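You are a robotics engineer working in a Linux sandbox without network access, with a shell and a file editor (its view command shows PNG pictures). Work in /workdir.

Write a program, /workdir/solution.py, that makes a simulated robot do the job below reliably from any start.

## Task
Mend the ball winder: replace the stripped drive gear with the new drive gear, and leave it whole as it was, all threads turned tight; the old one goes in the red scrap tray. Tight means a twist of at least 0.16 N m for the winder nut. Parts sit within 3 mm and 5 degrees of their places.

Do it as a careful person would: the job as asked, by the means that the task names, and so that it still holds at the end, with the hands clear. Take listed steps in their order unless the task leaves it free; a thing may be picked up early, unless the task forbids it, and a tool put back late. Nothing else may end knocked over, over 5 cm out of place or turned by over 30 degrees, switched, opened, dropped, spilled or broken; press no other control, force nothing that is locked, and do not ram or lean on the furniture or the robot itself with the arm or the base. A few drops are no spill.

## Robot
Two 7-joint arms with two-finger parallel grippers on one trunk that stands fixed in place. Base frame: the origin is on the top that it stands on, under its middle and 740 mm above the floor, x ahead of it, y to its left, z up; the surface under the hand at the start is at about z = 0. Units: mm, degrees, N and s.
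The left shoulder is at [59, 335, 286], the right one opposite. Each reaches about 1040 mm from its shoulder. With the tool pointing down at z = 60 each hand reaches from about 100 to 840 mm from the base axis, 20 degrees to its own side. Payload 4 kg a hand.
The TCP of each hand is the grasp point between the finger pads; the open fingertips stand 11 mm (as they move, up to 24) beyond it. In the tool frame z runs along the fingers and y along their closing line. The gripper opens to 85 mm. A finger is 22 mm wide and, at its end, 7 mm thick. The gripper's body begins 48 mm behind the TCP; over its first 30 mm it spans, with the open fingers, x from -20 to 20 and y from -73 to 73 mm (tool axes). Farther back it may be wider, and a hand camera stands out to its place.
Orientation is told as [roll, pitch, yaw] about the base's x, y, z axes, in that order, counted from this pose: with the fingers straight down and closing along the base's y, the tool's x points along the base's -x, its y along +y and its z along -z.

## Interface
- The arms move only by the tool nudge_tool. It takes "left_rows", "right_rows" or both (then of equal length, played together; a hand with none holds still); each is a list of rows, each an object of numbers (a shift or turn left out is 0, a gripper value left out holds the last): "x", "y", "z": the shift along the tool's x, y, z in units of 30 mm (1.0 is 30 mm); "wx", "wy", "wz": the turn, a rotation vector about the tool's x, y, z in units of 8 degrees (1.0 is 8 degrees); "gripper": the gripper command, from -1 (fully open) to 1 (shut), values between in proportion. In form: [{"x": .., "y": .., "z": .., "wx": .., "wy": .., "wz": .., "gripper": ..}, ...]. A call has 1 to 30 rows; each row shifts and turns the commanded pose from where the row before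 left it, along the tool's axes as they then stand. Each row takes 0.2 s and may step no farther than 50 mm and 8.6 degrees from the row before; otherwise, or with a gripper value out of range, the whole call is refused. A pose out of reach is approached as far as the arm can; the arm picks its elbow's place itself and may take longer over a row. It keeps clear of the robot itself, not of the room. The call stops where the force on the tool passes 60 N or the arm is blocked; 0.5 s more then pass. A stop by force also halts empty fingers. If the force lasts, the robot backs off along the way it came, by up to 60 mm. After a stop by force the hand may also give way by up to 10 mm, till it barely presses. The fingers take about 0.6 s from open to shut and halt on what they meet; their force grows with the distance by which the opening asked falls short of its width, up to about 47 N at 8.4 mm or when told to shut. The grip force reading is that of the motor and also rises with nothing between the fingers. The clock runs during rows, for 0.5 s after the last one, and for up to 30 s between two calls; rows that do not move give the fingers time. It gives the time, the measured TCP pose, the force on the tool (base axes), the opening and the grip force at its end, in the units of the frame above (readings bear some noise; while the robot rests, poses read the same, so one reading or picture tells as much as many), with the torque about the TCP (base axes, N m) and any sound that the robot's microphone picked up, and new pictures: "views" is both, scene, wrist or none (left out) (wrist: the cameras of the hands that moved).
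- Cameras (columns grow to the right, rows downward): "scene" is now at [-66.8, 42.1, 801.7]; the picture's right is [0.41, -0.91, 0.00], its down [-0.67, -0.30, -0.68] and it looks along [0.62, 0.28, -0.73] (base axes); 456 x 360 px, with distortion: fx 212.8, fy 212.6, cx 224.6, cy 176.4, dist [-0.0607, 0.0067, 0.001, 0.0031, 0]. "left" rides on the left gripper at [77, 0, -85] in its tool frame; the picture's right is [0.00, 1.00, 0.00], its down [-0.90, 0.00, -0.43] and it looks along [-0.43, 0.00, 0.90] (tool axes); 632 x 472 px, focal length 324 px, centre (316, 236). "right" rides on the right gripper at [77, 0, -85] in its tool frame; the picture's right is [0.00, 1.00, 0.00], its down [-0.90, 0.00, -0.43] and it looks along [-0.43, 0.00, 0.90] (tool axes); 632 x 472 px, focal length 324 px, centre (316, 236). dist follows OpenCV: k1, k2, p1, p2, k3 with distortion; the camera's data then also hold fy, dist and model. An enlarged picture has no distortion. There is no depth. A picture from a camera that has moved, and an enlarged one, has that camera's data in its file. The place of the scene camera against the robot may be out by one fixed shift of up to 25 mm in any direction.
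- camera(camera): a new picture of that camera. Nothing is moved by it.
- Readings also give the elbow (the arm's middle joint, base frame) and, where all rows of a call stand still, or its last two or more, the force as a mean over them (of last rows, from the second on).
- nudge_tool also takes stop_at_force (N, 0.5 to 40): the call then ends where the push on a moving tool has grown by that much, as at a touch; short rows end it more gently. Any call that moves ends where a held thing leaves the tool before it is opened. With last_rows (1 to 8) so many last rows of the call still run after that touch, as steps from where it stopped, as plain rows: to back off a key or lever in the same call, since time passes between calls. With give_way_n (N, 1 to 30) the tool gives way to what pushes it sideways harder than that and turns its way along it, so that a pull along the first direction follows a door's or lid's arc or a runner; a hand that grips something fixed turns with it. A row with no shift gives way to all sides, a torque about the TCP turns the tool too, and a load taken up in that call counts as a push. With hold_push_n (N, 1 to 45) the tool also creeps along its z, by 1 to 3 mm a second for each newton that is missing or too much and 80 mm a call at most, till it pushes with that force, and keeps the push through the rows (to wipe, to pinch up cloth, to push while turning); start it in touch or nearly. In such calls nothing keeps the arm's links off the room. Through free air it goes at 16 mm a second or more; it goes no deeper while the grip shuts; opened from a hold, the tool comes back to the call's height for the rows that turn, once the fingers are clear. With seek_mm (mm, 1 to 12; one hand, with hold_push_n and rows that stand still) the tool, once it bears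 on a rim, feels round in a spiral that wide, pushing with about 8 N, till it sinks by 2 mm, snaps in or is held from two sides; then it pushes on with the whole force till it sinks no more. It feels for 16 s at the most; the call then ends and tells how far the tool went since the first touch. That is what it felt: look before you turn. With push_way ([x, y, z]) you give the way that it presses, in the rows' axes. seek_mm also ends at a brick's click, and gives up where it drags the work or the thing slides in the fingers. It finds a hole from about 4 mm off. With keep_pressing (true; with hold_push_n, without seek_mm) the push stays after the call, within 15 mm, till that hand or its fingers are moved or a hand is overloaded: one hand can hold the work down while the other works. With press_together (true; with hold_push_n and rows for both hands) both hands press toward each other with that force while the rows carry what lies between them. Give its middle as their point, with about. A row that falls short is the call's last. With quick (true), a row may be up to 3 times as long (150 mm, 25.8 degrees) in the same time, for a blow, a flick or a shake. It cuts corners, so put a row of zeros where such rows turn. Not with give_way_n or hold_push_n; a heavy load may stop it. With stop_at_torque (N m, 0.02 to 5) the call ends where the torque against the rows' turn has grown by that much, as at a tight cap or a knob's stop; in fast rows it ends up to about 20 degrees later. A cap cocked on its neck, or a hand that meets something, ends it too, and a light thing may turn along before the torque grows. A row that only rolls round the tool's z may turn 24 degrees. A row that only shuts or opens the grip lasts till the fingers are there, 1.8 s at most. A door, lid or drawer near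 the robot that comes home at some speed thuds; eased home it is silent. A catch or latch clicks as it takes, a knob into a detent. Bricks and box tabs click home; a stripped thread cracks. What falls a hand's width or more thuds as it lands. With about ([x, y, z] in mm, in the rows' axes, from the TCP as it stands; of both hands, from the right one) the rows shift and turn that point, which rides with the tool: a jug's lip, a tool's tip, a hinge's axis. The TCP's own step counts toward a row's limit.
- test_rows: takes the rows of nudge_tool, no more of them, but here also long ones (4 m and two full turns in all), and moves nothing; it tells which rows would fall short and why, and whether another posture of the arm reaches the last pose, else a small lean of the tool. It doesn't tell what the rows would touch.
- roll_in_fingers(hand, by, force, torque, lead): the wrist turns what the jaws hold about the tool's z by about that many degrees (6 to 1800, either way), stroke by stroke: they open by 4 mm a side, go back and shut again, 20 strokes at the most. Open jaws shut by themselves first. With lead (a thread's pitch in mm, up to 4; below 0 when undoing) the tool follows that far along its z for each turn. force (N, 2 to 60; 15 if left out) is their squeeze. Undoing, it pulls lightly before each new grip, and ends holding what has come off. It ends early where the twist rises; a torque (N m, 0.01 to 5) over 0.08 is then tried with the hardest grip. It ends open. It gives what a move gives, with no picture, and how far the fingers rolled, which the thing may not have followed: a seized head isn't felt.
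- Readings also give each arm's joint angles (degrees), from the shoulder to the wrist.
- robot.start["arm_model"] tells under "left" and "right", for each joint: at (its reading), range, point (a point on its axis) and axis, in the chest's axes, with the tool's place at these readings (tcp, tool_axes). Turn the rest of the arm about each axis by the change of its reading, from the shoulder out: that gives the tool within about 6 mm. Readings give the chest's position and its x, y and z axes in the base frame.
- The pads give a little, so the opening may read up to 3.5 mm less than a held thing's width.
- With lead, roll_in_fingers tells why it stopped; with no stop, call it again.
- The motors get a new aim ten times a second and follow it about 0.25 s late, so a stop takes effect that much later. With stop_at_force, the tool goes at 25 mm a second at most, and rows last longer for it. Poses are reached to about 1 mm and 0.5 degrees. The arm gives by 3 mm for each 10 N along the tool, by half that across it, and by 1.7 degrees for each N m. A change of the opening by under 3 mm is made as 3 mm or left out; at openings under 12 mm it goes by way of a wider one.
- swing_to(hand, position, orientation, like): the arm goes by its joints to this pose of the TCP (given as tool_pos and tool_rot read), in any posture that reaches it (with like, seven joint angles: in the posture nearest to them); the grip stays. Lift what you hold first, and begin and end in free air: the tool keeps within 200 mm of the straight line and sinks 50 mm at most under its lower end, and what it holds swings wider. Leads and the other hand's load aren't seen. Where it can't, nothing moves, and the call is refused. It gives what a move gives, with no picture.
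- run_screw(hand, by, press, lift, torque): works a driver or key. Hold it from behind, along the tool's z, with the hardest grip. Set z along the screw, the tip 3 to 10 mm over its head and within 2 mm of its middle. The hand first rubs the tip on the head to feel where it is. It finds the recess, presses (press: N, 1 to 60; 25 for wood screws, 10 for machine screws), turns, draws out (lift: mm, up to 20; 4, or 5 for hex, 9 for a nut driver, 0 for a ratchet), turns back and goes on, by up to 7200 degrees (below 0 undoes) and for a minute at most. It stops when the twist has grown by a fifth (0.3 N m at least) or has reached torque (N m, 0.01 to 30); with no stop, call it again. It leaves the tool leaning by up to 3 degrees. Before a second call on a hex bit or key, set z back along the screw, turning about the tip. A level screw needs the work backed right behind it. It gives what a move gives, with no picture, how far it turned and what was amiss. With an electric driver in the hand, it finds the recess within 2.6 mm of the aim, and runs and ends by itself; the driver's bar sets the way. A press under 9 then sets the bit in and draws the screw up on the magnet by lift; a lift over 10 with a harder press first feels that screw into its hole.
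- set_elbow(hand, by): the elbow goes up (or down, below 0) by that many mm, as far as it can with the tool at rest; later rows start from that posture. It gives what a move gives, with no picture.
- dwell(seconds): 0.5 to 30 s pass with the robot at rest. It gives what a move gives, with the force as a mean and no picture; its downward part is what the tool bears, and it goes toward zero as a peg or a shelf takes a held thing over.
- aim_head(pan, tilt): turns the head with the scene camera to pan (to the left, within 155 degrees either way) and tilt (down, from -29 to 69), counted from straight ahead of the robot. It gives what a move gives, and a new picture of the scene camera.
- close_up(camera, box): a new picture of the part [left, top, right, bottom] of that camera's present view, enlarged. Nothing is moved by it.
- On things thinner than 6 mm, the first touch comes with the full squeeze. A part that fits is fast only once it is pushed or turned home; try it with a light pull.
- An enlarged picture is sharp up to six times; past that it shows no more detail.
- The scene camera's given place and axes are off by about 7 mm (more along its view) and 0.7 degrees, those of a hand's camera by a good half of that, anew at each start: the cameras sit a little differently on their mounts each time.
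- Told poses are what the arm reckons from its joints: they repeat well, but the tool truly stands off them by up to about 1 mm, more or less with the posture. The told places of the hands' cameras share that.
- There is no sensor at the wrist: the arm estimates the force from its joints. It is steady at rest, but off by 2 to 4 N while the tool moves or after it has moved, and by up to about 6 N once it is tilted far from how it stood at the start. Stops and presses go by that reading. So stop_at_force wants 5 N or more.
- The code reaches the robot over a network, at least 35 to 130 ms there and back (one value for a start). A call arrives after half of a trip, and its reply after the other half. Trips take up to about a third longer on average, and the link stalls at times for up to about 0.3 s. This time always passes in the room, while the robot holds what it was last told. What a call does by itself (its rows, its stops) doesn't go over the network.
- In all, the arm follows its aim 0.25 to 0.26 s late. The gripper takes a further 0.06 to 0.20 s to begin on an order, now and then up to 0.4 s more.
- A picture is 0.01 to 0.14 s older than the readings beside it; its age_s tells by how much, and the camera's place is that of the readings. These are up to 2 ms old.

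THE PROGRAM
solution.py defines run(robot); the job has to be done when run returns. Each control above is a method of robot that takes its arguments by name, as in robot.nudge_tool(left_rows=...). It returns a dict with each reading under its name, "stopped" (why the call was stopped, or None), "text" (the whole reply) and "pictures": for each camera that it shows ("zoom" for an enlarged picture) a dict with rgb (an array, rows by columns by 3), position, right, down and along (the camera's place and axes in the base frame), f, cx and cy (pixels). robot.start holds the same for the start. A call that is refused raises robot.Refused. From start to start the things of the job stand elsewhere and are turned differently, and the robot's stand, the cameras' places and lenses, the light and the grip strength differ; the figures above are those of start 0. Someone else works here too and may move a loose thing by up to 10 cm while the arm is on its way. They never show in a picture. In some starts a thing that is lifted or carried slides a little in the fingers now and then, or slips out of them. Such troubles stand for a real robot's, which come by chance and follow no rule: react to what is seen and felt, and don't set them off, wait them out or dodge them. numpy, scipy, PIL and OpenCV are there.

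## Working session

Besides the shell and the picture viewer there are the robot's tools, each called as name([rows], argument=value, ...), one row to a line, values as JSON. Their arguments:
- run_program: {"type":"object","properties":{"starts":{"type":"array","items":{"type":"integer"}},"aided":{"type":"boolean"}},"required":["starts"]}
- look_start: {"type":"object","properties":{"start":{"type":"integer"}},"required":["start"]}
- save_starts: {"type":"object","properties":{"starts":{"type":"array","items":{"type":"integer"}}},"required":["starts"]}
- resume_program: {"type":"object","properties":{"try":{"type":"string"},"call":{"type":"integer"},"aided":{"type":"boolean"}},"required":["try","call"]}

Start 0 reads:
time: 0.0
left_tool_pos: [353.7, 472.0, 360.3]
left_tool_rot: [0.0, 0.0, 0.0]
left_ft_force: [0.0, 0.0, 0.0]
left_ft_torque: [0.0, 0.0, 0.0]
left_grip_width: 85.3
left_grip_force: 0.1
left_joint angles: [-10.4, 1.5, 16.3, 95.3, -0.4, 83.3, -153.3]
left_elbow: [72.0, 337.8, 705.8]
right_tool_pos: [364.1, -257.5, 244.1]
right_tool_rot: [0.0, -0.1, 0.1]
right_ft_force: [0.0, 0.0, 0.0]
right_ft_torque: [0.0, 0.0, 0.0]
right_grip_width: 85.3
right_grip_force: 0.1
right_joint angles: [-105.9, -41.9, -74.6, 112.3, -40.4, 83.1, -137.9]
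right_elbow: [129.0, -53.0, 595.0]
chest position: [0.0, 0.1, 285.8]
chest axes: [[1.0, 0.0, 0.0], [0.0, 1.0, 0.0], [0.0, 0.0, 1.0]]
head pan, tilt: [24.3, 47.0]
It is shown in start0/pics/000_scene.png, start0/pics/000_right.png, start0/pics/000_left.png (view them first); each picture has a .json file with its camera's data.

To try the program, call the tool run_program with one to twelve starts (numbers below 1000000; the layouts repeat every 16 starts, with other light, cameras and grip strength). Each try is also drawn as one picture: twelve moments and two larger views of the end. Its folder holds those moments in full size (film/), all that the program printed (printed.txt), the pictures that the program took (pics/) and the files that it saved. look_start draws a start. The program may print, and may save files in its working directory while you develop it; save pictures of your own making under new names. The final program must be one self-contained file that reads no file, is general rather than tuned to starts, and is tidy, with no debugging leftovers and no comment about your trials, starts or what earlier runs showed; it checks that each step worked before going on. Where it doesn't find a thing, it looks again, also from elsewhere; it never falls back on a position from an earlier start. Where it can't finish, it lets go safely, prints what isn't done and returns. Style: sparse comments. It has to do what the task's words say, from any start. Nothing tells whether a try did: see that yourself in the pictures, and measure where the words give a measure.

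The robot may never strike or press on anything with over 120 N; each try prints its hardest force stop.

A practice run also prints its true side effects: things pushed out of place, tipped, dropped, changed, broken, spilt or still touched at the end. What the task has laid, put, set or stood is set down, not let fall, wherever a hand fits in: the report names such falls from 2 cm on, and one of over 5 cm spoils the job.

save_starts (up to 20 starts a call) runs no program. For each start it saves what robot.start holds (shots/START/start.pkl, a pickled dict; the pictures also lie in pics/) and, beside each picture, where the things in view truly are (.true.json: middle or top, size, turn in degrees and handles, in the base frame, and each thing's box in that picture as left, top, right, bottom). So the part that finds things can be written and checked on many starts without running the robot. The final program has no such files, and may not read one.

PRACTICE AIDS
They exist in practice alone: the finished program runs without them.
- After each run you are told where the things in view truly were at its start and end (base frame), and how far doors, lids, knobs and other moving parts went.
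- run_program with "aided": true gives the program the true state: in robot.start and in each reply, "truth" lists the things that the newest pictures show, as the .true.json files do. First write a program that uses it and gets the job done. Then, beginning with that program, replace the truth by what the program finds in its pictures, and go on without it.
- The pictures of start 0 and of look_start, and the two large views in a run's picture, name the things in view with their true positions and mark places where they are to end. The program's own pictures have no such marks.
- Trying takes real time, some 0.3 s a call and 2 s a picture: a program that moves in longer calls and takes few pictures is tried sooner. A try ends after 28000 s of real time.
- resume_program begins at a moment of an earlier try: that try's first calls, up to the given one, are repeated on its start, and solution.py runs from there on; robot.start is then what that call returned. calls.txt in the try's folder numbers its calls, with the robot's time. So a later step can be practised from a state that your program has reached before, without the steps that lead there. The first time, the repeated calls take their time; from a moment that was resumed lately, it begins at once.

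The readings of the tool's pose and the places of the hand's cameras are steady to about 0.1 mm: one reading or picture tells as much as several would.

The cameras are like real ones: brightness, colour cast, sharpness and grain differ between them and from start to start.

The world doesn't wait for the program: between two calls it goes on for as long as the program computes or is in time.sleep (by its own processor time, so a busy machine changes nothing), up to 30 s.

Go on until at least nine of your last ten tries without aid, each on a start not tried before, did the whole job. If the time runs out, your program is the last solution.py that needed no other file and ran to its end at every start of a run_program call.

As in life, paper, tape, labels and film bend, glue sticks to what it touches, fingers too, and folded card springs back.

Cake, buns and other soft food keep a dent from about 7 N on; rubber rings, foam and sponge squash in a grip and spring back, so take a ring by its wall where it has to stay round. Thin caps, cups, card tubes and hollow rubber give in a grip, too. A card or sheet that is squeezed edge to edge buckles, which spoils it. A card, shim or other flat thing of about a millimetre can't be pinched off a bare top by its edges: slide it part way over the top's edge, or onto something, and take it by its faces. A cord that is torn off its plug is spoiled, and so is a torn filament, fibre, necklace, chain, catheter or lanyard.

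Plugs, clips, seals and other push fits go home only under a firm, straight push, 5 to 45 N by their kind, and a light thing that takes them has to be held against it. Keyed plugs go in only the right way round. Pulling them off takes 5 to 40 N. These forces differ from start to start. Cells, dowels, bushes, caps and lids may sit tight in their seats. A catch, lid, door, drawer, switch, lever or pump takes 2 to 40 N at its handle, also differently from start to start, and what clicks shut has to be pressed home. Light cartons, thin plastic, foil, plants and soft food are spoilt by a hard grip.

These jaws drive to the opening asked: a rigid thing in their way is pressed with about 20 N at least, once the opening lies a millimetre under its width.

```bash
cd /workdir; ls -laR . | head -50; cat start0/pics/*.json; nproc; free -g; python3 --version
```

```text
.:
total 16
drwxr-xr-x  4 agent agent 4096 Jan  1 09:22 .
drwxr-xr-x 22 root  root  4096 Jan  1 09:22 ..
drwxr-xr-x  2 agent agent 4096 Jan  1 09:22 pics
drwxr-xr-x  3 agent agent 4096 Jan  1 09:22 start0

./pics:
total 8
drwxr-xr-x 2 agent agent 4096 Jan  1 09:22 .
drwxr-xr-x 4 agent agent 4096 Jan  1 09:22 ..

./start0:
total 12
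drwxr-xr-x 3 agent agent 4096 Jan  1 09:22 .
drwxr-xr-x 4 agent agent 4096 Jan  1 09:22 ..
drwxr-xr-x 2 agent agent 4096 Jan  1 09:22 pics

./start0/pics:
total 944
drwxr-xr-x 2 agent agent   4096 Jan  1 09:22 .
drwxr-xr-x 3 agent agent   4096 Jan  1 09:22 ..
-rw-r--r-- 1 agent agent    192 Jan  1  1970 000_left.json
-rw-r--r-- 1 agent agent 386052 Jan  1  1970 000_left.png
-rw-r--r-- 1 agent agent    188 Jan  1  1970 000_right.json
-rw-r--r-- 1 agent agent 329435 Jan  1  1970 000_right.png
-rw-r--r-- 1 agent agent    271 Jan  1  1970 000_scene.json
-rw-r--r-- 1 agent agent 222481 Jan  1  1970 000_scene.png
{"position": [275.9, 472.6, 445.2], "right": [0.0005, 1.0, 0.0003], "down": [0.9029, -0.0006, 0.4298], "along": [0.4298, 0.0001, -0.9029], "f": 324.5, "cx": 316.0, "cy": 236.0, "age_s": 0.044}{"position": [287.6, -257.7, 328.2], "right": [-0.0001, 1.0, -0.0], "down": [0.9025, 0.0001, 0.4308], "along": [0.4308, 0.0, -0.9025], "f": 324.5, "cx": 316.0, "cy": 236.0, "age_s": 0.041}{"position": [-66.8, 42.1, 801.7], "right": [0.4116, -0.9113, 0.0], "down": [-0.6666, -0.3011, -0.6819], "along": [0.6214, 0.2807, -0.7315], "f": 212.8, "cx": 224.6, "cy": 176.4, "fy": 212.6, "dist": [-0.0607, 0.0067, 0.001, 0.0031, 0], "model": "radial", "age_s": 0.021}2
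               total        used        free      shared  buff/cache   available
Mem:               3           0           3           0           0           3
Swap:              0           0           0
Python 3.13.15
```

View /workdir/start0/pics/000_scene.png

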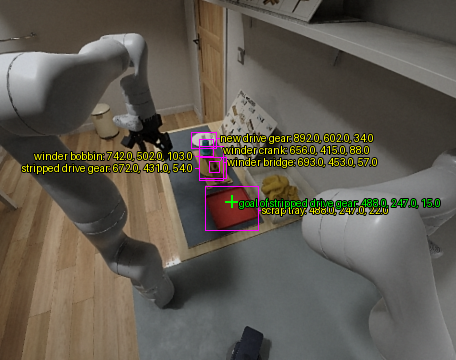

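View /workdir/start0/pics/000_right.png

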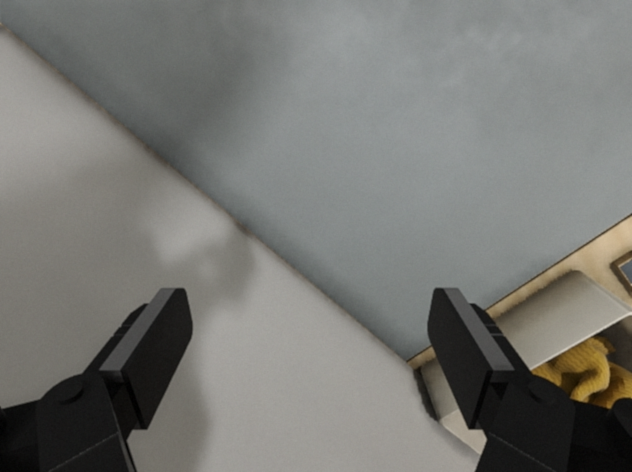

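View /workdir/start0/pics/000_left.png

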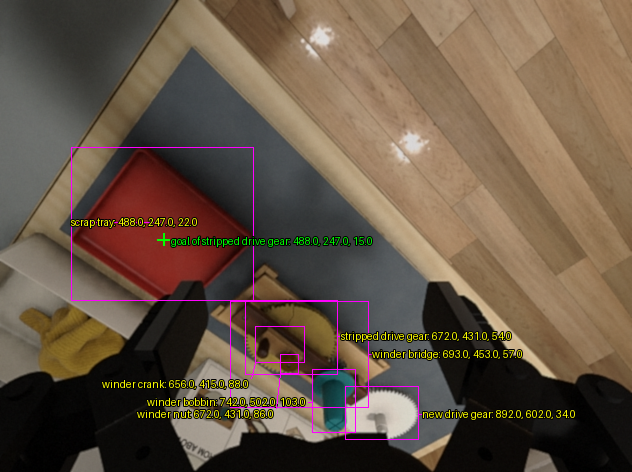

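save_starts(starts=[0,1,2,3,4,5,6,7,8,9,10,11,12,13,14,15])

```text
shots/0: start.pkl, pics/000_scene.true.json, pics/000_right.true.json, pics/000_left.true.json
shots/1: start.pkl, pics/000_scene.true.json, pics/000_right.true.json, pics/000_left.true.json
shots/2: start.pkl, pics/000_scene.true.json, pics/000_right.true.json, pics/000_left.true.json
shots/3: start.pkl, pics/000_scene.true.json, pics/000_right.true.json, pics/000_left.true.json
shots/4: start.pkl, pics/000_scene.true.json, pics/000_right.true.json, pics/000_left.true.json
shots/5: start.pkl, pics/000_scene.true.json, pics/000_right.true.json, pics/000_left.true.json
shots/6: start.pkl, pics/000_scene.true.json, pics/000_right.true.json, pics/000_left.true.json
shots/7: start.pkl, pics/000_scene.true.json, pics/000_right.true.json, pics/000_left.true.json
shots/8: start.pkl, pics/000_scene.true.json, pics/000_right.true.json, pics/000_left.true.json
shots/9: start.pkl, pics/000_scene.true.json, pics/000_right.true.json, pics/000_left.true.json
shots/10: start.pkl, pics/000_scene.true.json, pics/000_right.true.json, pics/000_left.true.json
shots/11: start.pkl, pics/000_scene.true.json, pics/000_right.true.json, pics/000_left.true.json
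shots/12: start.pkl, pics/000_scene.true.json, pics/000_right.true.json, pics/000_left.true.json
shots/13: start.pkl, pics/000_scene.true.json, pics/000_right.true.json, pics/000_left.true.json
shots/14: start.pkl, pics/000_scene.true.json, pics/000_right.true.json, pics/000_left.true.json
shots/15: start.pkl, pics/000_scene.true.json, pics/000_right.true.json, pics/000_left.true.json
```

look_start(start=1)

```text
time: 0.0
left_tool_pos: [436.2, 580.0, 291.2]
left_tool_rot: [0.0, 0.0, 0.0]
left_ft_force: [0.0, 0.0, 0.0]
left_ft_torque: [0.0, 0.0, 0.0]
left_grip_width: 85.1
left_grip_force: 0.0
left_joint angles: [-15.9, 21.3, 26.1, 84.8, -9.5, 76.2, -137.2]
left_elbow: [208.0, 378.1, 677.0]
right_tool_pos: [363.4, -258.1, 244.3]
right_tool_rot: [0.0, 0.0, 0.1]
right_ft_force: [0.0, 0.0, 0.0]
right_ft_torque: [0.0, 0.0, 0.0]
right_grip_width: 85.1
right_grip_force: 0.1
right_joint angles: [-103.1, -24.9, -90.1, 112.3, -26.6, 69.8, -157.0]
right_elbow: [90.1, -149.1, 665.0]
chest position: [-0.0, 0.1, 285.7]
chest axes: [[1.0, 0.0, 0.0], [0.0, 1.0, 0.0], [0.0, 0.0, 1.0]]
head pan, tilt: [17.4, 46.9]
pictures: runs/002_start1/pics/000_scene.png, runs/002_start1/pics/000_right.png, runs/002_start1/pics/000_left.png
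```

```bash
cd /workdir; ls -R shots/0; cat shots/0/pics/*.true.json; python3 -c "
import pickle
d=pickle.load(open('shots/0/start.pkl','rb'))
for k,v in d.items():
    if k=='pictures':
        for c,p in v.items(): print(c,{a:(b if a!='rgb' else b.shape) for a,b in p.items()})
    else: print(k,repr(v))
"
```

```text
shots/0:
pics
start.pkl

shots/0/pics:
000_left.json
000_left.png
000_left.true.json
000_right.json
000_right.png
000_right.true.json
000_scene.json
000_scene.png
000_scene.true.json
{"time_s": 0.0, "things": [{"name": "new drive gear", "centre": [892.0, 602.0, 34.0], "size": [150.0, 150.0, 46.0], "yaw": 140.0, "tilt": 0, "foot_top_z": [11.0, 57.0], "box": [345, 386, 418, 439]}, {"name": "winder bridge", "centre": [693.0, 453.0, 57.0], "size": [276.0, 42.0, 12.0], "yaw": -135.0, "tilt": 0, "foot_top_z": [51.0, 63.0], "box": [230, 301, 368, 407]}, {"name": "winder crank", "centre": [656.0, 415.0, 88.0], "size": [76.0, 30.0, 46.0], "yaw": -135.0, "tilt": 2, "foot_top_z": [63.0, 112.0], "box": [255, 326, 304, 362]}, {"name": "winder bobbin", "centre": [742.0, 502.0, 103.0], "size": [72.0, 72.0, 75.0], "yaw": -135.0, "tilt": 0, "foot_top_z": [65.0, 140.0], "box": [312, 369, 355, 432]}, {"name": "winder nut", "centre": [672.0, 431.0, 86.0], "size": [28.0, 28.0, 15.0], "yaw": -135.0, "tilt": 0, "foot_top_z": [78.0, 93.0], "box": [280, 354, 298, 373]}, {"name": "stripped drive gear", "centre": [672.0, 431.0, 54.0], "size": [150.0, 150.0, 46.0], "yaw": -135.0, "tilt": 0, "foot_top_z": [31.0, 77.0], "box": [245, 300, 337, 374]}, {"name": "red scrap tray", "top": [488.0, 247.0, 15.0], "size": [180.0, 180.0], "yaw": 45.0}, {"name": "scrap tray", "centre": [488.0, 247.0, 22.0], "size": [190.0, 190.0, 22.0], "yaw": -135.0, "tilt": 0, "foot_top_z": [11.0, 33.0], "box":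 [71, 147, 253, 300]}]}{"time_s": 0.0, "things": [{"name": "new drive gear", "centre": [892.0, 602.0, 34.0], "size": [150.0, 150.0, 46.0], "yaw": 140.0, "tilt": 0, "foot_top_z": [11.0, 57.0]}, {"name": "winder bridge", "centre": [693.0, 453.0, 57.0], "size": [276.0, 42.0, 12.0], "yaw": -135.0, "tilt": 0, "foot_top_z": [51.0, 63.0]}, {"name": "winder crank", "centre": [656.0, 415.0, 88.0], "size": [76.0, 30.0, 46.0], "yaw": -135.0, "tilt": 2, "foot_top_z": [63.0, 112.0]}, {"name": "winder bobbin", "centre": [742.0, 502.0, 103.0], "size": [72.0, 72.0, 75.0], "yaw": -135.0, "tilt": 0, "foot_top_z": [65.0, 140.0]}, {"name": "winder nut", "centre": [672.0, 431.0, 86.0], "size": [28.0, 28.0, 15.0], "yaw": -135.0, "tilt": 0, "foot_top_z": [78.0, 93.0]}, {"name": "stripped drive gear", "centre": [672.0, 431.0, 54.0], "size": [150.0, 150.0, 46.0], "yaw": -135.0, "tilt": 0, "foot_top_z": [31.0, 77.0]}, {"name": "red scrap tray", "top": [488.0, 247.0, 15.0], "size": [180.0, 180.0], "yaw": 45.0}, {"name": "scrap tray", "centre": [488.0, 247.0, 22.0], "size": [190.0, 190.0, 22.0], "yaw": -135.0, "tilt": 0, "foot_top_z": [11.0, 33.0]}]}{"time_s": 0.0, "things": [{"name": "new drive gear", "centre": [892.0, 602.0, 34.0], "size": [150.0, 150.0, 46.0], "yaw": 140.0, "tilt": 0, "foot_top_z": [11.0, 57.0], "box": [191, 132, 216, 148]}, {"name": "winder bridge", "centre": [693.0, 453.0, 57.0], "size": [276.0, 42.0, 12.0], "yaw": -135.0, "tilt": 0, "foot_top_z": [51.0, 63.0], "box": [199, 146, 223, 180]}, {"name": "winder crank", "centre": [656.0, 415.0, 88.0], "size": [76.0, 30.0, 46.0], "yaw": -135.0, "tilt": 2, "foot_top_z": [63.0, 112.0], "box": [209, 161, 219, 172]}, {"name": "winder bobbin", "centre": [742.0, 502.0, 103.0], "size": [72.0, 72.0, 75.0], "yaw": -135.0, "tilt": 0, "foot_top_z":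 [65.0, 140.0], "box": [199, 139, 213, 156]}, {"name": "winder nut", "centre": [672.0, 431.0, 86.0], "size": [28.0, 28.0, 15.0], "yaw": -135.0, "tilt": 0, "foot_top_z": [78.0, 93.0]}, {"name": "stripped drive gear", "centre": [672.0, 431.0, 54.0], "size": [150.0, 150.0, 46.0], "yaw": -135.0, "tilt": 0, "foot_top_z": [31.0, 77.0], "box": [199, 157, 226, 178]}, {"name": "red scrap tray", "top": [488.0, 247.0, 15.0], "size": [180.0, 180.0], "yaw": 45.0}, {"name": "scrap tray", "centre": [488.0, 247.0, 22.0], "size": [190.0, 190.0, 22.0], "yaw": -135.0, "tilt": 0, "foot_top_z": [11.0, 33.0], "box": [205, 186, 258, 230]}]}stopped None
text 'time: 0.0\nleft_tool_pos: [353.7, 472.0, 360.3]\nleft_tool_rot: [0.0, 0.0, 0.0]\nleft_ft_force: [0.0, 0.0, 0.0]\nleft_ft_torque: [0.0, 0.0, 0.0]\nleft_grip_width: 85.3\nleft_grip_force: 0.1\nleft_joint angles: [-10.4, 1.5, 16.3, 95.3, -0.4, 83.3, -153.3]\nleft_elbow: [72.0, 337.8, 705.8]\nright_tool_pos: [364.1, -257.5, 244.1]\nright_tool_rot: [0.0, -0.1, 0.1]\nright_ft_force: [0.0, 0.0, 0.0]\nright_ft_torque: [0.0, 0.0, 0.0]\nright_grip_width: 85.3\nright_grip_force: 0.1\nright_joint angles: [-105.9, -41.9, -74.6, 112.3, -40.4, 83.1, -137.9]\nright_elbow: [129.0, -53.0, 595.0]\nchest position: [0.0, 0.1, 285.8]\nchest axes: [[1.0, 0.0, 0.0], [0.0, 1.0, 0.0], [0.0, 0.0, 1.0]]\nhead pan, tilt: [24.3, 47.0]'
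time 0.0
left_tool_pos [353.7, 472.0, 360.3]
left_tool_rot [0.0, 0.0, 0.0]
left_ft_force [0.0, 0.0, 0.0]
left_ft_torque [0.0, 0.0, 0.0]
left_grip_width 85.3
left_grip_force 0.1
left_joint angles [-10.4, 1.5, 16.3, 95.3, -0.4, 83.3, -153.3]
left_elbow [72.0, 337.8, 705.8]
right_tool_pos [364.1, -257.5, 244.1]
right_tool_rot [0.0, -0.1, 0.1]
right_ft_force [0.0, 0.0, 0.0]
right_ft_torque [0.0, 0.0, 0.0]
right_grip_width 85.3
right_grip_force 0.1
right_joint angles [-105.9, -41.9, -74.6, 112.3, -40.4, 83.1, -137.9]
right_elbow [129.0, -53.0, 595.0]
chest position [0.0, 0.1, 285.8]
chest axes [[1.0, 0.0, 0.0], [0.0, 1.0, 0.0], [0.0, 0.0, 1.0]]
head pan, tilt [24.3, 47.0]
scene {'position': array([-66.8,  42.1, 801.7]), 'right': array([ 0.4116, -0.9113,  0.    ]), 'down': array([-0.6666, -0.3011, -0.6819]), 'along': array([ 0.6214,  0.2807, -0.7315]), 'f': 212.8, 'cx': 224.6, 'cy': 176.4, 'fy': 212.6, 'dist': array([-0.0607,  0.0067,  0.001 ,  0.0031,  0.    ]), 'model': 'radial', 'age_s': 0.021, 'rgb': (360, 456, 3)}
right {'position': array([ 287.6, -257.7,  328.2]), 'right': array([-1.e-04,  1.e+00, -0.e+00]), 'down': array([9.025e-01, 1.000e-04, 4.308e-01]), 'along': array([ 0.4308,  0.    , -0.9025]), 'f': 324.5, 'cx': 316.0, 'cy': 236.0, 'age_s': 0.041, 'rgb': (472, 632, 3)}
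left {'position': array([275.9, 472.6, 445.2]), 'right': array([5.e-04, 1.e+00, 3.e-04]), 'down': array([ 9.029e-01, -6.000e-04,  4.298e-01]), 'along': array([ 4.298e-01,  1.000e-04, -9.029e-01]), 'f': 324.5, 'cx': 316.0, 'cy': 236.0, 'age_s': 0.044, 'rgb': (472, 632, 3)}
arm_model {'left': {'at': [-10.38, 1.49, 16.27, 95.26, -0.42, 83.29, -153.34], 'range': [[-175.0, 175.0], [-126.0, 126.0], [-175.0, 175.0], [2.0, 145.0], [-175.0, 175.0], [-117.0, 117.0], [-175.0, 175.0]], 'point': [[60.0, 330.0, -128.3], [59.0, 335.3, 0.0], [63.3, 342.5, 210.3], [71.5, 337.8, 420.6], [259.3, 425.1, 396.3], [353.4, 472.2, 383.9], [353.5, 472.1, 216.5]], 'axis': [[0.0, 0.0, -1.0], [-0.1802, 0.9836, 0.0], [0.0256, 0.0047, 0.9997], [-0.4484, 0.8938, 0.0073], [0.8873, 0.4461, -0.1165], [-0.4492, 0.8934, 0.0], [0.0002, 0.0002, -1.0]], 'slides': [False, False, False, False, False, False, False], 'tcp': [353.6, 472.1, 74.4], 'tool_axes': [[-1.0, -0.0006, -0.0002], [-0.0006, 1.0, 0.0002], [0.0002, 0.0002, -1.0]]}, 'right': {'at': [-105.92, -41.86, -74.58, 112.32, -40.45, 83.13, -137.92], 'range': [[-175.0, 175.0], [-126.0, 126.0], [-175.0, 175.0], [2.0, 145.0], [-175.0, 175.0], [-117.0, 117.0], [-175.0, 175.0]], 'point': [[60.0, -330.0, -128.3], [54.8, -328.5, 0.0], [87.2, -191.8, 156.7], [128.6, -52.8, 309.3], [285.3, -187.4, 280.4], [363.5, -257.6, 267.9], [363.9, -257.5, 100.4]], 'axis': [[0.0, 0.0, 1.0], [0.9617, -0.2743, 0.0], [-0.183, -0.6418, -0.7447], [0.4526, 0.6175, -0.6433], [-0.7378, 0.6645, 0.1188], [0.6693, 0.743, 0.0011], [-0.0014, -0.0002, 1.0]], 'slides': [False, False, False, False, False, False, False], 'tcp': [364.1, -257.4, -41.6], 'tool_axes': [[-1.0, -0.0012, -0.0014], [-0.0012, 1.0, 0.0002], [0.0014, 0.0002, -1.0]]}}
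```

View /workdir/runs/002_start1/pics/000_left.png

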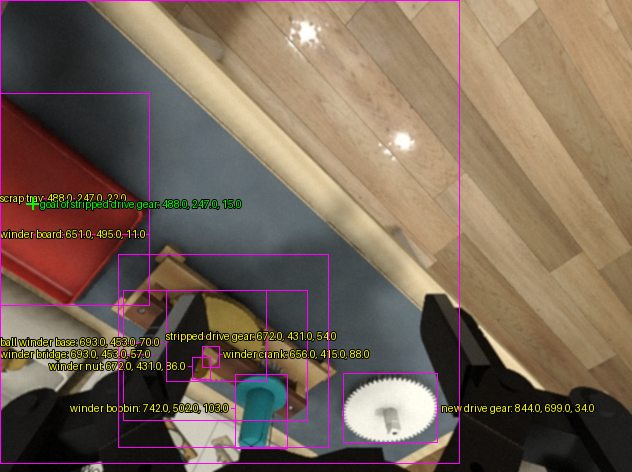

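```bash
cd /workdir; cat > tab.py <<'E'
import json,pickle,sys
for s in range(16):
    d=pickle.load(open(f'shots/{s}/start.pkl','rb'))
    print('==',s,d['left_tool_pos'],d['right_tool_pos'],d['head pan, tilt'],d['chest position'], d['left_tool_rot'],d['right_tool_rot'])
    seen={}
    for c in ['left','right','scene']:
        for t in json.load(open(f'shots/{s}/pics/000_{c}.true.json'))['things']:
            seen[t['name']]=t
    for n in sorted(seen):
        t=seen[n]
        print('   ',n,t.get('centre',t.get('top')),t['size'],t.get('yaw'),t.get('tilt'),t.get('foot_top_z'),{k:v for k,v in t.items() if k not in('name','centre','top','size','yaw','tilt','foot_top_z','box')})
E
python3 tab.py; python3 -c "
from PIL import Image
for c,w,h in [('scene',456,360),('left',632,472),('right',632,472)]:
    im=Image.new('RGB',(w*4,h*4))
    for s in range(16):
        im.paste(Image.open(f'shots/{s}/pics/000_{c}.png'),((s%4)*w,(s//4)*h))
    im.save(f'pics/all_{c}.png')
"
```

```text
== 0 [353.7, 472.0, 360.3] [364.1, -257.5, 244.1] [24.3, 47.0] [0.0, 0.1, 285.8] [0.0, 0.0, 0.0] [0.0, -0.1, 0.1]
    new drive gear [892.0, 602.0, 34.0] [150.0, 150.0, 46.0] 140.0 0 [11.0, 57.0] {}
    red scrap tray [488.0, 247.0, 15.0] [180.0, 180.0] 45.0 None None {}
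    scrap tray [488.0, 247.0, 22.0] [190.0, 190.0, 22.0] -135.0 0 [11.0, 33.0] {}
    stripped drive gear [672.0, 431.0, 54.0] [150.0, 150.0, 46.0] -135.0 0 [31.0, 77.0] {}
    winder bobbin [742.0, 502.0, 103.0] [72.0, 72.0, 75.0] -135.0 0 [65.0, 140.0] {}
    winder bridge [693.0, 453.0, 57.0] [276.0, 42.0, 12.0] -135.0 0 [51.0, 63.0] {}
    winder crank [656.0, 415.0, 88.0] [76.0, 30.0, 46.0] -135.0 2 [63.0, 112.0] {}
    winder nut [672.0, 431.0, 86.0] [28.0, 28.0, 15.0] -135.0 0 [78.0, 93.0] {}
== 1 [436.2, 580.0, 291.2] [363.4, -258.1, 244.3] [17.4, 46.9] [-0.0, 0.1, 285.7] [0.0, 0.0, 0.0] [0.0, 0.0, 0.1]
    ball winder base [693.0, 453.0, 70.0] [290.0, 120.0, 117.0] -135.0 0 [11.0, 128.0] {}
    new drive gear [844.0, 699.0, 34.0] [150.0, 150.0, 46.0] 71.0 0 [11.0, 57.0] {}
    red scrap tray [488.0, 247.0, 15.0] [180.0, 180.0] 45.0 None None {}
    scrap tray [488.0, 247.0, 22.0] [190.0, 190.0, 22.0] -135.0 0 [11.0, 33.0] {}
    stripped drive gear [672.0, 431.0, 54.0] [150.0, 150.0, 46.0] -135.0 0 [31.0, 77.0] {}
    winder board [651.0, 495.0, 11.0] [820.0, 340.0, 21.0] -135.0 0 [0.0, 21.0] {}
    winder bobbin [742.0, 502.0, 103.0] [72.0, 72.0, 75.0] -135.0 0 [65.0, 140.0] {}
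    winder bridge [693.0, 453.0, 57.0] [276.0, 42.0, 12.0] -135.0 0 [51.0, 63.0] {}
    winder crank [656.0, 415.0, 88.0] [76.0, 30.0, 46.0] -135.0 2 [63.0, 112.0] {}
    winder nut [672.0, 431.0, 86.0] [28.0, 28.0, 15.0] -135.0 0 [78.0, 93.0] {}
== 2 [424.9, 463.7, 323.8] [363.8, -257.8, 244.2] [25.4, 46.9] [-0.1, -0.0, 285.7] [0.0, 0.0, 0.0] [-0.1, -0.1, 0.1]
    ball winder base [693.0, 453.0, 70.0] [290.0, 120.0, 117.0] -135.0 0 [11.0, 128.0] {}
    new drive gear [810.0, 699.0, 34.0] [150.0, 150.0, 46.0] -29.0 0 [11.0, 57.0] {}
    red scrap tray [488.0, 247.0, 15.0] [180.0, 180.0] 45.0 None None {}
    scrap tray [488.0, 247.0, 22.0] [190.0, 190.0, 22.0] -135.0 0 [11.0, 33.0] {}
    stripped drive gear [672.0, 431.0, 54.0] [150.0, 150.0, 46.0] -135.0 0 [31.0, 77.0] {}
    winder board [651.0, 495.0, 11.0] [820.0, 340.0, 21.0] -135.0 0 [0.0, 21.0] {}
    winder bobbin [742.0, 502.0, 103.0] [72.0, 72.0, 75.0] -135.0 0 [65.0, 140.0] {}
    winder bridge [693.0, 453.0, 57.0] [276.0, 42.0, 12.0] -135.0 0 [51.0, 63.0] {}
    winder crank [656.0, 415.0, 88.0] [76.0, 30.0, 46.0] -135.0 2 [63.0, 112.0] {}
    winder nut [672.0, 431.0, 86.0] [28.0, 28.0, 15.0] -135.0 0 [78.0, 93.0] {}
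== 3 [351.3, 519.4, 348.0] [364.5, -257.7, 244.0] [37.0, 38.0] [-0.0, -0.1, 285.9] [0.0, 0.0, 0.0] [-0.1, 0.0, 0.1]
    new drive gear [918.0, 651.0, 34.0] [150.0, 150.0, 46.0] 142.0 0 [11.0, 57.0] {}
    red scrap tray [488.0, 247.0, 15.0] [180.0, 180.0] 45.0 None None {}
    stripped drive gear [672.0, 431.0, 54.0] [150.0, 150.0, 46.0] -135.0 0 [31.0, 77.0] {}
    winder bobbin [742.0, 502.0, 103.0] [72.0, 72.0, 75.0] -135.0 0 [65.0, 140.0] {}
    winder bridge [693.0, 453.0, 57.0] [276.0, 42.0, 12.0] -135.0 0 [51.0, 63.0] {}
    winder crank [656.0, 415.0, 88.0] [76.0, 30.0, 46.0] -135.0 2 [63.0, 112.0] {}
    winder nut [672.0, 431.0, 86.0] [28.0, 28.0, 15.0] -135.0 0 [78.0, 93.0] {}
== 4 [425.5, 482.7, 316.6] [364.2, -257.5, 244.4] [35.8, 54.0] [-0.1, 0.0, 285.8] [0.0, -0.1, 0.0] [0.0, -0.1, 0.1]
    ball winder base [693.0, 453.0, 70.0] [290.0, 120.0, 117.0] -135.0 0 [11.0, 128.0] {}
    new drive gear [836.0, 690.0, 34.0] [150.0, 150.0, 46.0] -121.0 0 [11.0, 57.0] {}
    red scrap tray [488.0, 247.0, 15.0] [180.0, 180.0] 45.0 None None {}
    scrap tray [488.0, 247.0, 22.0] [190.0, 190.0, 22.0] -135.0 0 [11.0, 33.0] {}
    stripped drive gear [672.0, 431.0, 54.0] [150.0, 150.0, 46.0] -135.0 0 [31.0, 77.0] {}
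    winder board [651.0, 495.0, 11.0] [820.0, 340.0, 21.0] -135.0 0 [0.0, 21.0] {}
    winder bobbin [742.0, 502.0, 103.0] [72.0, 72.0, 75.0] -135.0 0 [65.0, 140.0] {}
    winder bridge [693.0, 453.0, 57.0] [276.0, 42.0, 12.0] -135.0 0 [51.0, 63.0] {}
    winder crank [656.0, 415.0, 88.0] [76.0, 30.0, 46.0] -135.0 2 [63.0, 112.0] {}
    winder nut [672.0, 431.0, 86.0] [28.0, 28.0, 15.0] -135.0 0 [78.0, 93.0] {}
== 5 [404.5, 609.0, 289.6] [363.9, -257.5, 244.3] [16.8, 47.9] [-0.0, 0.1, 285.8] [0.0, 0.0, 0.0] [0.0, -0.1, 0.1]
    ball winder base [693.0, 453.0, 70.0] [290.0, 120.0, 117.0] -135.0 0 [11.0, 128.0] {}
    new drive gear [791.0, 693.0, 34.0] [150.0, 150.0, 46.0] -50.0 0 [11.0, 57.0] {}
    red scrap tray [488.0, 247.0, 15.0] [180.0, 180.0] 45.0 None None {}
    stripped drive gear [672.0, 431.0, 54.0] [150.0, 150.0, 46.0] -135.0 0 [31.0, 77.0] {}
    winder board [651.0, 495.0, 11.0] [820.0, 340.0, 21.0] -135.0 0 [0.0, 21.0] {}
    winder bobbin [742.0, 502.0, 103.0] [72.0, 72.0, 75.0] -135.0 0 [65.0, 140.0] {}
    winder bridge [693.0, 453.0, 57.0] [276.0, 42.0, 12.0] -135.0 0 [51.0, 63.0] {}
    winder crank [656.0, 415.0, 88.0] [76.0, 30.0, 46.0] -135.0 2 [63.0, 112.0] {}
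    winder nut [672.0, 431.0, 86.0] [28.0, 28.0, 15.0] -135.0 0 [78.0, 93.0] {}
== 6 [410.1, 528.5, 270.8] [364.1, -257.4, 244.2] [44.3, 55.5] [0.1, 0.1, 285.9] [0.0, 0.0, 0.1] [0.0, -0.1, 0.1]
    ball winder base [693.0, 453.0, 70.0] [290.0, 120.0, 117.0] -135.0 0 [11.0, 128.0] {}
    new drive gear [909.0, 629.0, 34.0] [150.0, 150.0, 46.0] 101.0 0 [11.0, 57.0] {}
    red scrap tray [488.0, 247.0, 15.0] [180.0, 180.0] 45.0 None None {}
    scrap tray [488.0, 247.0, 22.0] [190.0, 190.0, 22.0] -135.0 0 [11.0, 33.0] {}
    stripped drive gear [672.0, 431.0, 54.0] [150.0, 150.0, 46.0] -135.0 0 [31.0, 77.0] {}
    winder board [651.0, 495.0, 11.0] [820.0, 340.0, 21.0] -135.0 0 [0.0, 21.0] {}
    winder bobbin [742.0, 502.0, 103.0] [72.0, 72.0, 75.0] -135.0 0 [65.0, 140.0] {}
    winder bridge [693.0, 453.0, 57.0] [276.0, 42.0, 12.0] -135.0 0 [51.0, 63.0] {}
    winder crank [656.0, 415.0, 88.0] [76.0, 30.0, 46.0] -135.0 2 [63.0, 112.0] {}
    winder nut [672.0, 431.0, 86.0] [28.0, 28.0, 15.0] -135.0 0 [78.0, 93.0] {}
== 7 [446.1, 640.4, 284.4] [364.2, -257.6, 244.2] [36.0, 46.7] [0.1, -0.0, 285.6] [0.0, 0.0, 0.0] [0.0, -0.1, 0.0]
    ball winder base [693.0, 453.0, 70.0] [290.0, 120.0, 117.0] -135.0 0 [11.0, 128.0] {}
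    new drive gear [885.0, 598.0, 34.0] [150.0, 150.0, 46.0] -129.0 0 [11.0, 57.0] {}
    red scrap tray [488.0, 247.0, 15.0] [180.0, 180.0] 45.0 None None {}
    stripped drive gear [672.0, 431.0, 54.0] [150.0, 150.0, 46.0] -135.0 0 [31.0, 77.0] {}
    winder board [651.0, 495.0, 11.0] [820.0, 340.0, 21.0] -135.0 0 [0.0, 21.0] {}
    winder bobbin [742.0, 502.0, 103.0] [72.0, 72.0, 75.0] -135.0 0 [65.0, 140.0] {}
    winder bridge [693.0, 453.0, 57.0] [276.0, 42.0, 12.0] -135.0 0 [51.0, 63.0] {}
    winder crank [656.0, 415.0, 88.0] [76.0, 30.0, 46.0] -135.0 2 [63.0, 112.0] {}
== 8 [430.5, 475.8, 329.9] [364.2, -256.8, 244.3] [31.8, 54.5] [-0.0, -0.0, 286.1] [0.0, -0.2, -0.1] [0.0, -0.1, 0.1]
    ball winder base [693.0, 453.0, 70.0] [290.0, 120.0, 117.0] -135.0 0 [11.0, 128.0] {}
    new drive gear [824.0, 706.0, 34.0] [150.0, 150.0, 46.0] -66.0 0 [11.0, 57.0] {}
    red scrap tray [488.0, 247.0, 15.0] [180.0, 180.0] 45.0 None None {}
    scrap tray [488.0, 247.0, 22.0] [190.0, 190.0, 22.0] -135.0 0 [11.0, 33.0] {}
    stripped drive gear [672.0, 431.0, 54.0] [150.0, 150.0, 46.0] -135.0 0 [31.0, 77.0] {}
    winder board [651.0, 495.0, 11.0] [820.0, 340.0, 21.0] -135.0 0 [0.0, 21.0] {}
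    winder bobbin [742.0, 502.0, 103.0] [72.0, 72.0, 75.0] -135.0 0 [65.0, 140.0] {}
    winder bridge [693.0, 453.0, 57.0] [276.0, 42.0, 12.0] -135.0 0 [51.0, 63.0] {}
    winder crank [656.0, 415.0, 88.0] [76.0, 30.0, 46.0] -135.0 2 [63.0, 112.0] {}
    winder nut [672.0, 431.0, 86.0] [28.0, 28.0, 15.0] -135.0 0 [78.0, 93.0] {}
== 9 [430.3, 456.3, 347.5] [364.3, -258.0, 244.5] [36.6, 52.7] [-0.0, 0.3, 285.8] [0.0, -0.1, 0.0] [0.0, -0.1, 0.0]
    ball winder base [693.0, 453.0, 70.0] [290.0, 120.0, 117.0] -135.0 0 [11.0, 128.0] {}
    new drive gear [911.0, 661.0, 34.0] [150.0, 150.0, 46.0] 80.0 0 [11.0, 57.0] {}
    red scrap tray [488.0, 247.0, 15.0] [180.0, 180.0] 45.0 None None {}
    scrap tray [488.0, 247.0, 22.0] [190.0, 190.0, 22.0] -135.0 0 [11.0, 33.0] {}
    stripped drive gear [672.0, 431.0, 54.0] [150.0, 150.0, 46.0] -135.0 0 [31.0, 77.0] {}
    winder board [651.0, 495.0, 11.0] [820.0, 340.0, 21.0] -135.0 0 [0.0, 21.0] {}
    winder bobbin [742.0, 502.0, 103.0] [72.0, 72.0, 75.0] -135.0 0 [65.0, 140.0] {}
    winder bridge [693.0, 453.0, 57.0] [276.0, 42.0, 12.0] -135.0 0 [51.0, 63.0] {}
    winder crank [656.0, 415.0, 88.0] [76.0, 30.0, 46.0] -135.0 2 [63.0, 112.0] {}
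    winder nut [672.0, 431.0, 86.0] [28.0, 28.0, 15.0] -135.0 0 [78.0, 93.0] {}
== 10 [433.4, 450.4, 262.7] [363.4, -256.8, 243.7] [37.4, 48.6] [-0.1, 0.1, 285.9] [0.0, -0.1, 0.0] [7.8, -27.7, -1.9]
    ball winder base [658.0, 488.0, 70.0] [290.0, 120.0, 117.0] -135.0 0 [11.0, 128.0] {}
    new drive gear [871.0, 645.0, 34.0] [150.0, 150.0, 46.0] -64.0 0 [11.0, 57.0] {}
    red scrap tray [453.0, 283.0, 15.0] [180.0, 180.0] 45.0 None None {}
    scrap tray [453.0, 283.0, 22.0] [190.0, 190.0, 22.0] -135.0 0 [11.0, 33.0] {}
    stripped drive gear [636.0, 467.0, 54.0] [150.0, 150.0, 46.0] -135.0 0 [31.0, 77.0] {}
    winder board [615.0, 530.0, 11.0] [820.0, 340.0, 21.0] -135.0 0 [0.0, 21.0] {}
    winder bobbin [707.0, 537.0, 103.0] [72.0, 72.0, 75.0] -135.0 0 [65.0, 140.0] {}
    winder bridge [658.0, 488.0, 57.0] [276.0, 42.0, 12.0] -135.0 0 [51.0, 63.0] {}
    winder crank [620.0, 450.0, 88.0] [76.0, 30.0, 46.0] -135.0 2 [63.0, 112.0] {}
    winder nut [636.0, 467.0, 86.0] [28.0, 28.0, 15.0] -135.0 0 [78.0, 93.0] {}
== 11 [385.0, 464.0, 318.9] [364.0, -257.4, 244.1] [35.8, 53.6] [-0.1, 0.1, 285.8] [-0.1, 0.0, 0.0] [0.0, -0.1, 0.0]
    ball winder base [693.0, 453.0, 70.0] [290.0, 120.0, 117.0] -135.0 0 [11.0, 128.0] {}
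    new drive gear [840.0, 711.0, 34.0] [150.0, 150.0, 46.0] 95.0 0 [11.0, 57.0] {}
    red scrap tray [488.0, 247.0, 15.0] [180.0, 180.0] 45.0 None None {}
    scrap tray [488.0, 247.0, 22.0] [190.0, 190.0, 22.0] -135.0 0 [11.0, 33.0] {}
    stripped drive gear [672.0, 431.0, 54.0] [150.0, 150.0, 46.0] -135.0 0 [31.0, 77.0] {}
    winder board [651.0, 495.0, 11.0] [820.0, 340.0, 21.0] -135.0 0 [0.0, 21.0] {}
    winder bobbin [742.0, 502.0, 103.0] [72.0, 72.0, 75.0] -135.0 0 [65.0, 140.0] {}
    winder bridge [693.0, 453.0, 57.0] [276.0, 42.0, 12.0] -135.0 0 [51.0, 63.0] {}
    winder crank [656.0, 415.0, 88.0] [76.0, 30.0, 46.0] -135.0 2 [63.0, 112.0] {}
    winder nut [672.0, 431.0, 86.0] [28.0, 28.0, 15.0] -135.0 0 [78.0, 93.0] {}
== 12 [411.0, 629.5, 304.8] [363.8, -257.5, 244.2] [22.3, 46.9] [-0.2, -0.1, 286.0] [0.0, 0.0, -0.1] [0.0, 0.0, 0.0]
    ball winder base [693.0, 453.0, 70.0] [290.0, 120.0, 117.0] -135.0 0 [11.0, 128.0] {}
    new drive gear [909.0, 626.0, 34.0] [150.0, 150.0, 46.0] 72.0 0 [11.0, 57.0] {}
    red scrap tray [488.0, 247.0, 15.0] [180.0, 180.0] 45.0 None None {}
    stripped drive gear [672.0, 431.0, 54.0] [150.0, 150.0, 46.0] -135.0 0 [31.0, 77.0] {}
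    winder board [651.0, 495.0, 11.0] [820.0, 340.0, 21.0] -135.0 0 [0.0, 21.0] {}
    winder bobbin [742.0, 502.0, 103.0] [72.0, 72.0, 75.0] -135.0 0 [65.0, 140.0] {}
    winder bridge [693.0, 453.0, 57.0] [276.0, 42.0, 12.0] -135.0 0 [51.0, 63.0] {}
    winder crank [656.0, 415.0, 88.0] [76.0, 30.0, 46.0] -135.0 2 [63.0, 112.0] {}
    winder nut [672.0, 431.0, 86.0] [28.0, 28.0, 15.0] -135.0 0 [78.0, 93.0] {}
== 13 [429.8, 601.2, 319.2] [364.0, -257.7, 244.1] [23.8, 46.0] [-0.0, 0.0, 285.8] [0.0, 0.0, 0.0] [0.0, -0.1, 0.1]
    ball winder base [693.0, 453.0, 70.0] [290.0, 120.0, 117.0] -135.0 0 [11.0, 128.0] {}
    new drive gear [914.0, 628.0, 34.0] [150.0, 150.0, 46.0] 105.0 0 [11.0, 57.0] {}
    red scrap tray [488.0, 247.0, 15.0] [180.0, 180.0] 45.0 None None {}
    stripped drive gear [672.0, 431.0, 54.0] [150.0, 150.0, 46.0] -135.0 0 [31.0, 77.0] {}
    winder board [651.0, 495.0, 11.0] [820.0, 340.0, 21.0] -135.0 0 [0.0, 21.0] {}
    winder bobbin [742.0, 502.0, 103.0] [72.0, 72.0, 75.0] -135.0 0 [65.0, 140.0] {}
    winder bridge [693.0, 453.0, 57.0] [276.0, 42.0, 12.0] -135.0 0 [51.0, 63.0] {}
    winder crank [656.0, 415.0, 88.0] [76.0, 30.0, 46.0] -135.0 2 [63.0, 112.0] {}
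    winder nut [672.0, 431.0, 86.0] [28.0, 28.0, 15.0] -135.0 0 [78.0, 93.0] {}
== 14 [389.9, 474.3, 334.7] [364.0, -257.4, 244.5] [24.7, 46.9] [-0.0, 0.1, 285.8] [0.0, 0.0, 0.0] [0.1, -0.1, 0.1]
    ball winder base [693.0, 453.0, 70.0] [290.0, 120.0, 117.0] -135.0 0 [11.0, 128.0] {}
    new drive gear [824.0, 698.0, 34.0] [150.0, 150.0, 46.0] 78.0 0 [11.0, 57.0] {}
    red scrap tray [488.0, 247.0, 15.0] [180.0, 180.0] 45.0 None None {}
    scrap tray [488.0, 247.0, 22.0] [190.0, 190.0, 22.0] -135.0 0 [11.0, 33.0] {}
    stripped drive gear [672.0, 431.0, 54.0] [150.0, 150.0, 46.0] -135.0 0 [31.0, 77.0] {}
    winder board [651.0, 495.0, 11.0] [820.0, 340.0, 21.0] -135.0 0 [0.0, 21.0] {}
    winder bobbin [742.0, 502.0, 103.0] [72.0, 72.0, 75.0] -135.0 0 [65.0, 140.0] {}
    winder bridge [693.0, 453.0, 57.0] [276.0, 42.0, 12.0] -135.0 0 [51.0, 63.0] {}
    winder crank [656.0, 415.0, 88.0] [76.0, 30.0, 46.0] -135.0 2 [63.0, 112.0] {}
    winder nut [672.0, 431.0, 86.0] [28.0, 28.0, 15.0] -135.0 0 [78.0, 93.0] {}
== 15 [440.1, 540.5, 325.3] [363.9, -258.1, 244.3] [20.2, 48.3] [-0.1, -0.0, 285.9] [-0.1, 0.0, -0.1] [0.0, -0.1, 0.0]
    ball winder base [693.0, 453.0, 70.0] [290.0, 120.0, 117.0] -135.0 0 [11.0, 128.0] {}
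    new drive gear [914.0, 639.0, 34.0] [150.0, 150.0, 46.0] -141.0 0 [11.0, 57.0] {}
    red scrap tray [488.0, 247.0, 15.0] [180.0, 180.0] 45.0 None None {}
    scrap tray [488.0, 247.0, 22.0] [190.0, 190.0, 22.0] -135.0 0 [11.0, 33.0] {}
    stripped drive gear [672.0, 431.0, 54.0] [150.0, 150.0, 46.0] -135.0 0 [31.0, 77.0] {}
    winder board [651.0, 495.0, 11.0] [820.0, 340.0, 21.0] -135.0 0 [0.0, 21.0] {}
    winder bobbin [742.0, 502.0, 103.0] [72.0, 72.0, 75.0] -135.0 0 [65.0, 140.0] {}
    winder bridge [693.0, 453.0, 57.0] [276.0, 42.0, 12.0] -135.0 0 [51.0, 63.0] {}
    winder crank [656.0, 415.0, 88.0] [76.0, 30.0, 46.0] -135.0 2 [63.0, 112.0] {}
    winder nut [672.0, 431.0, 86.0] [28.0, 28.0, 15.0] -135.0 0 [78.0, 93.0] {}
```

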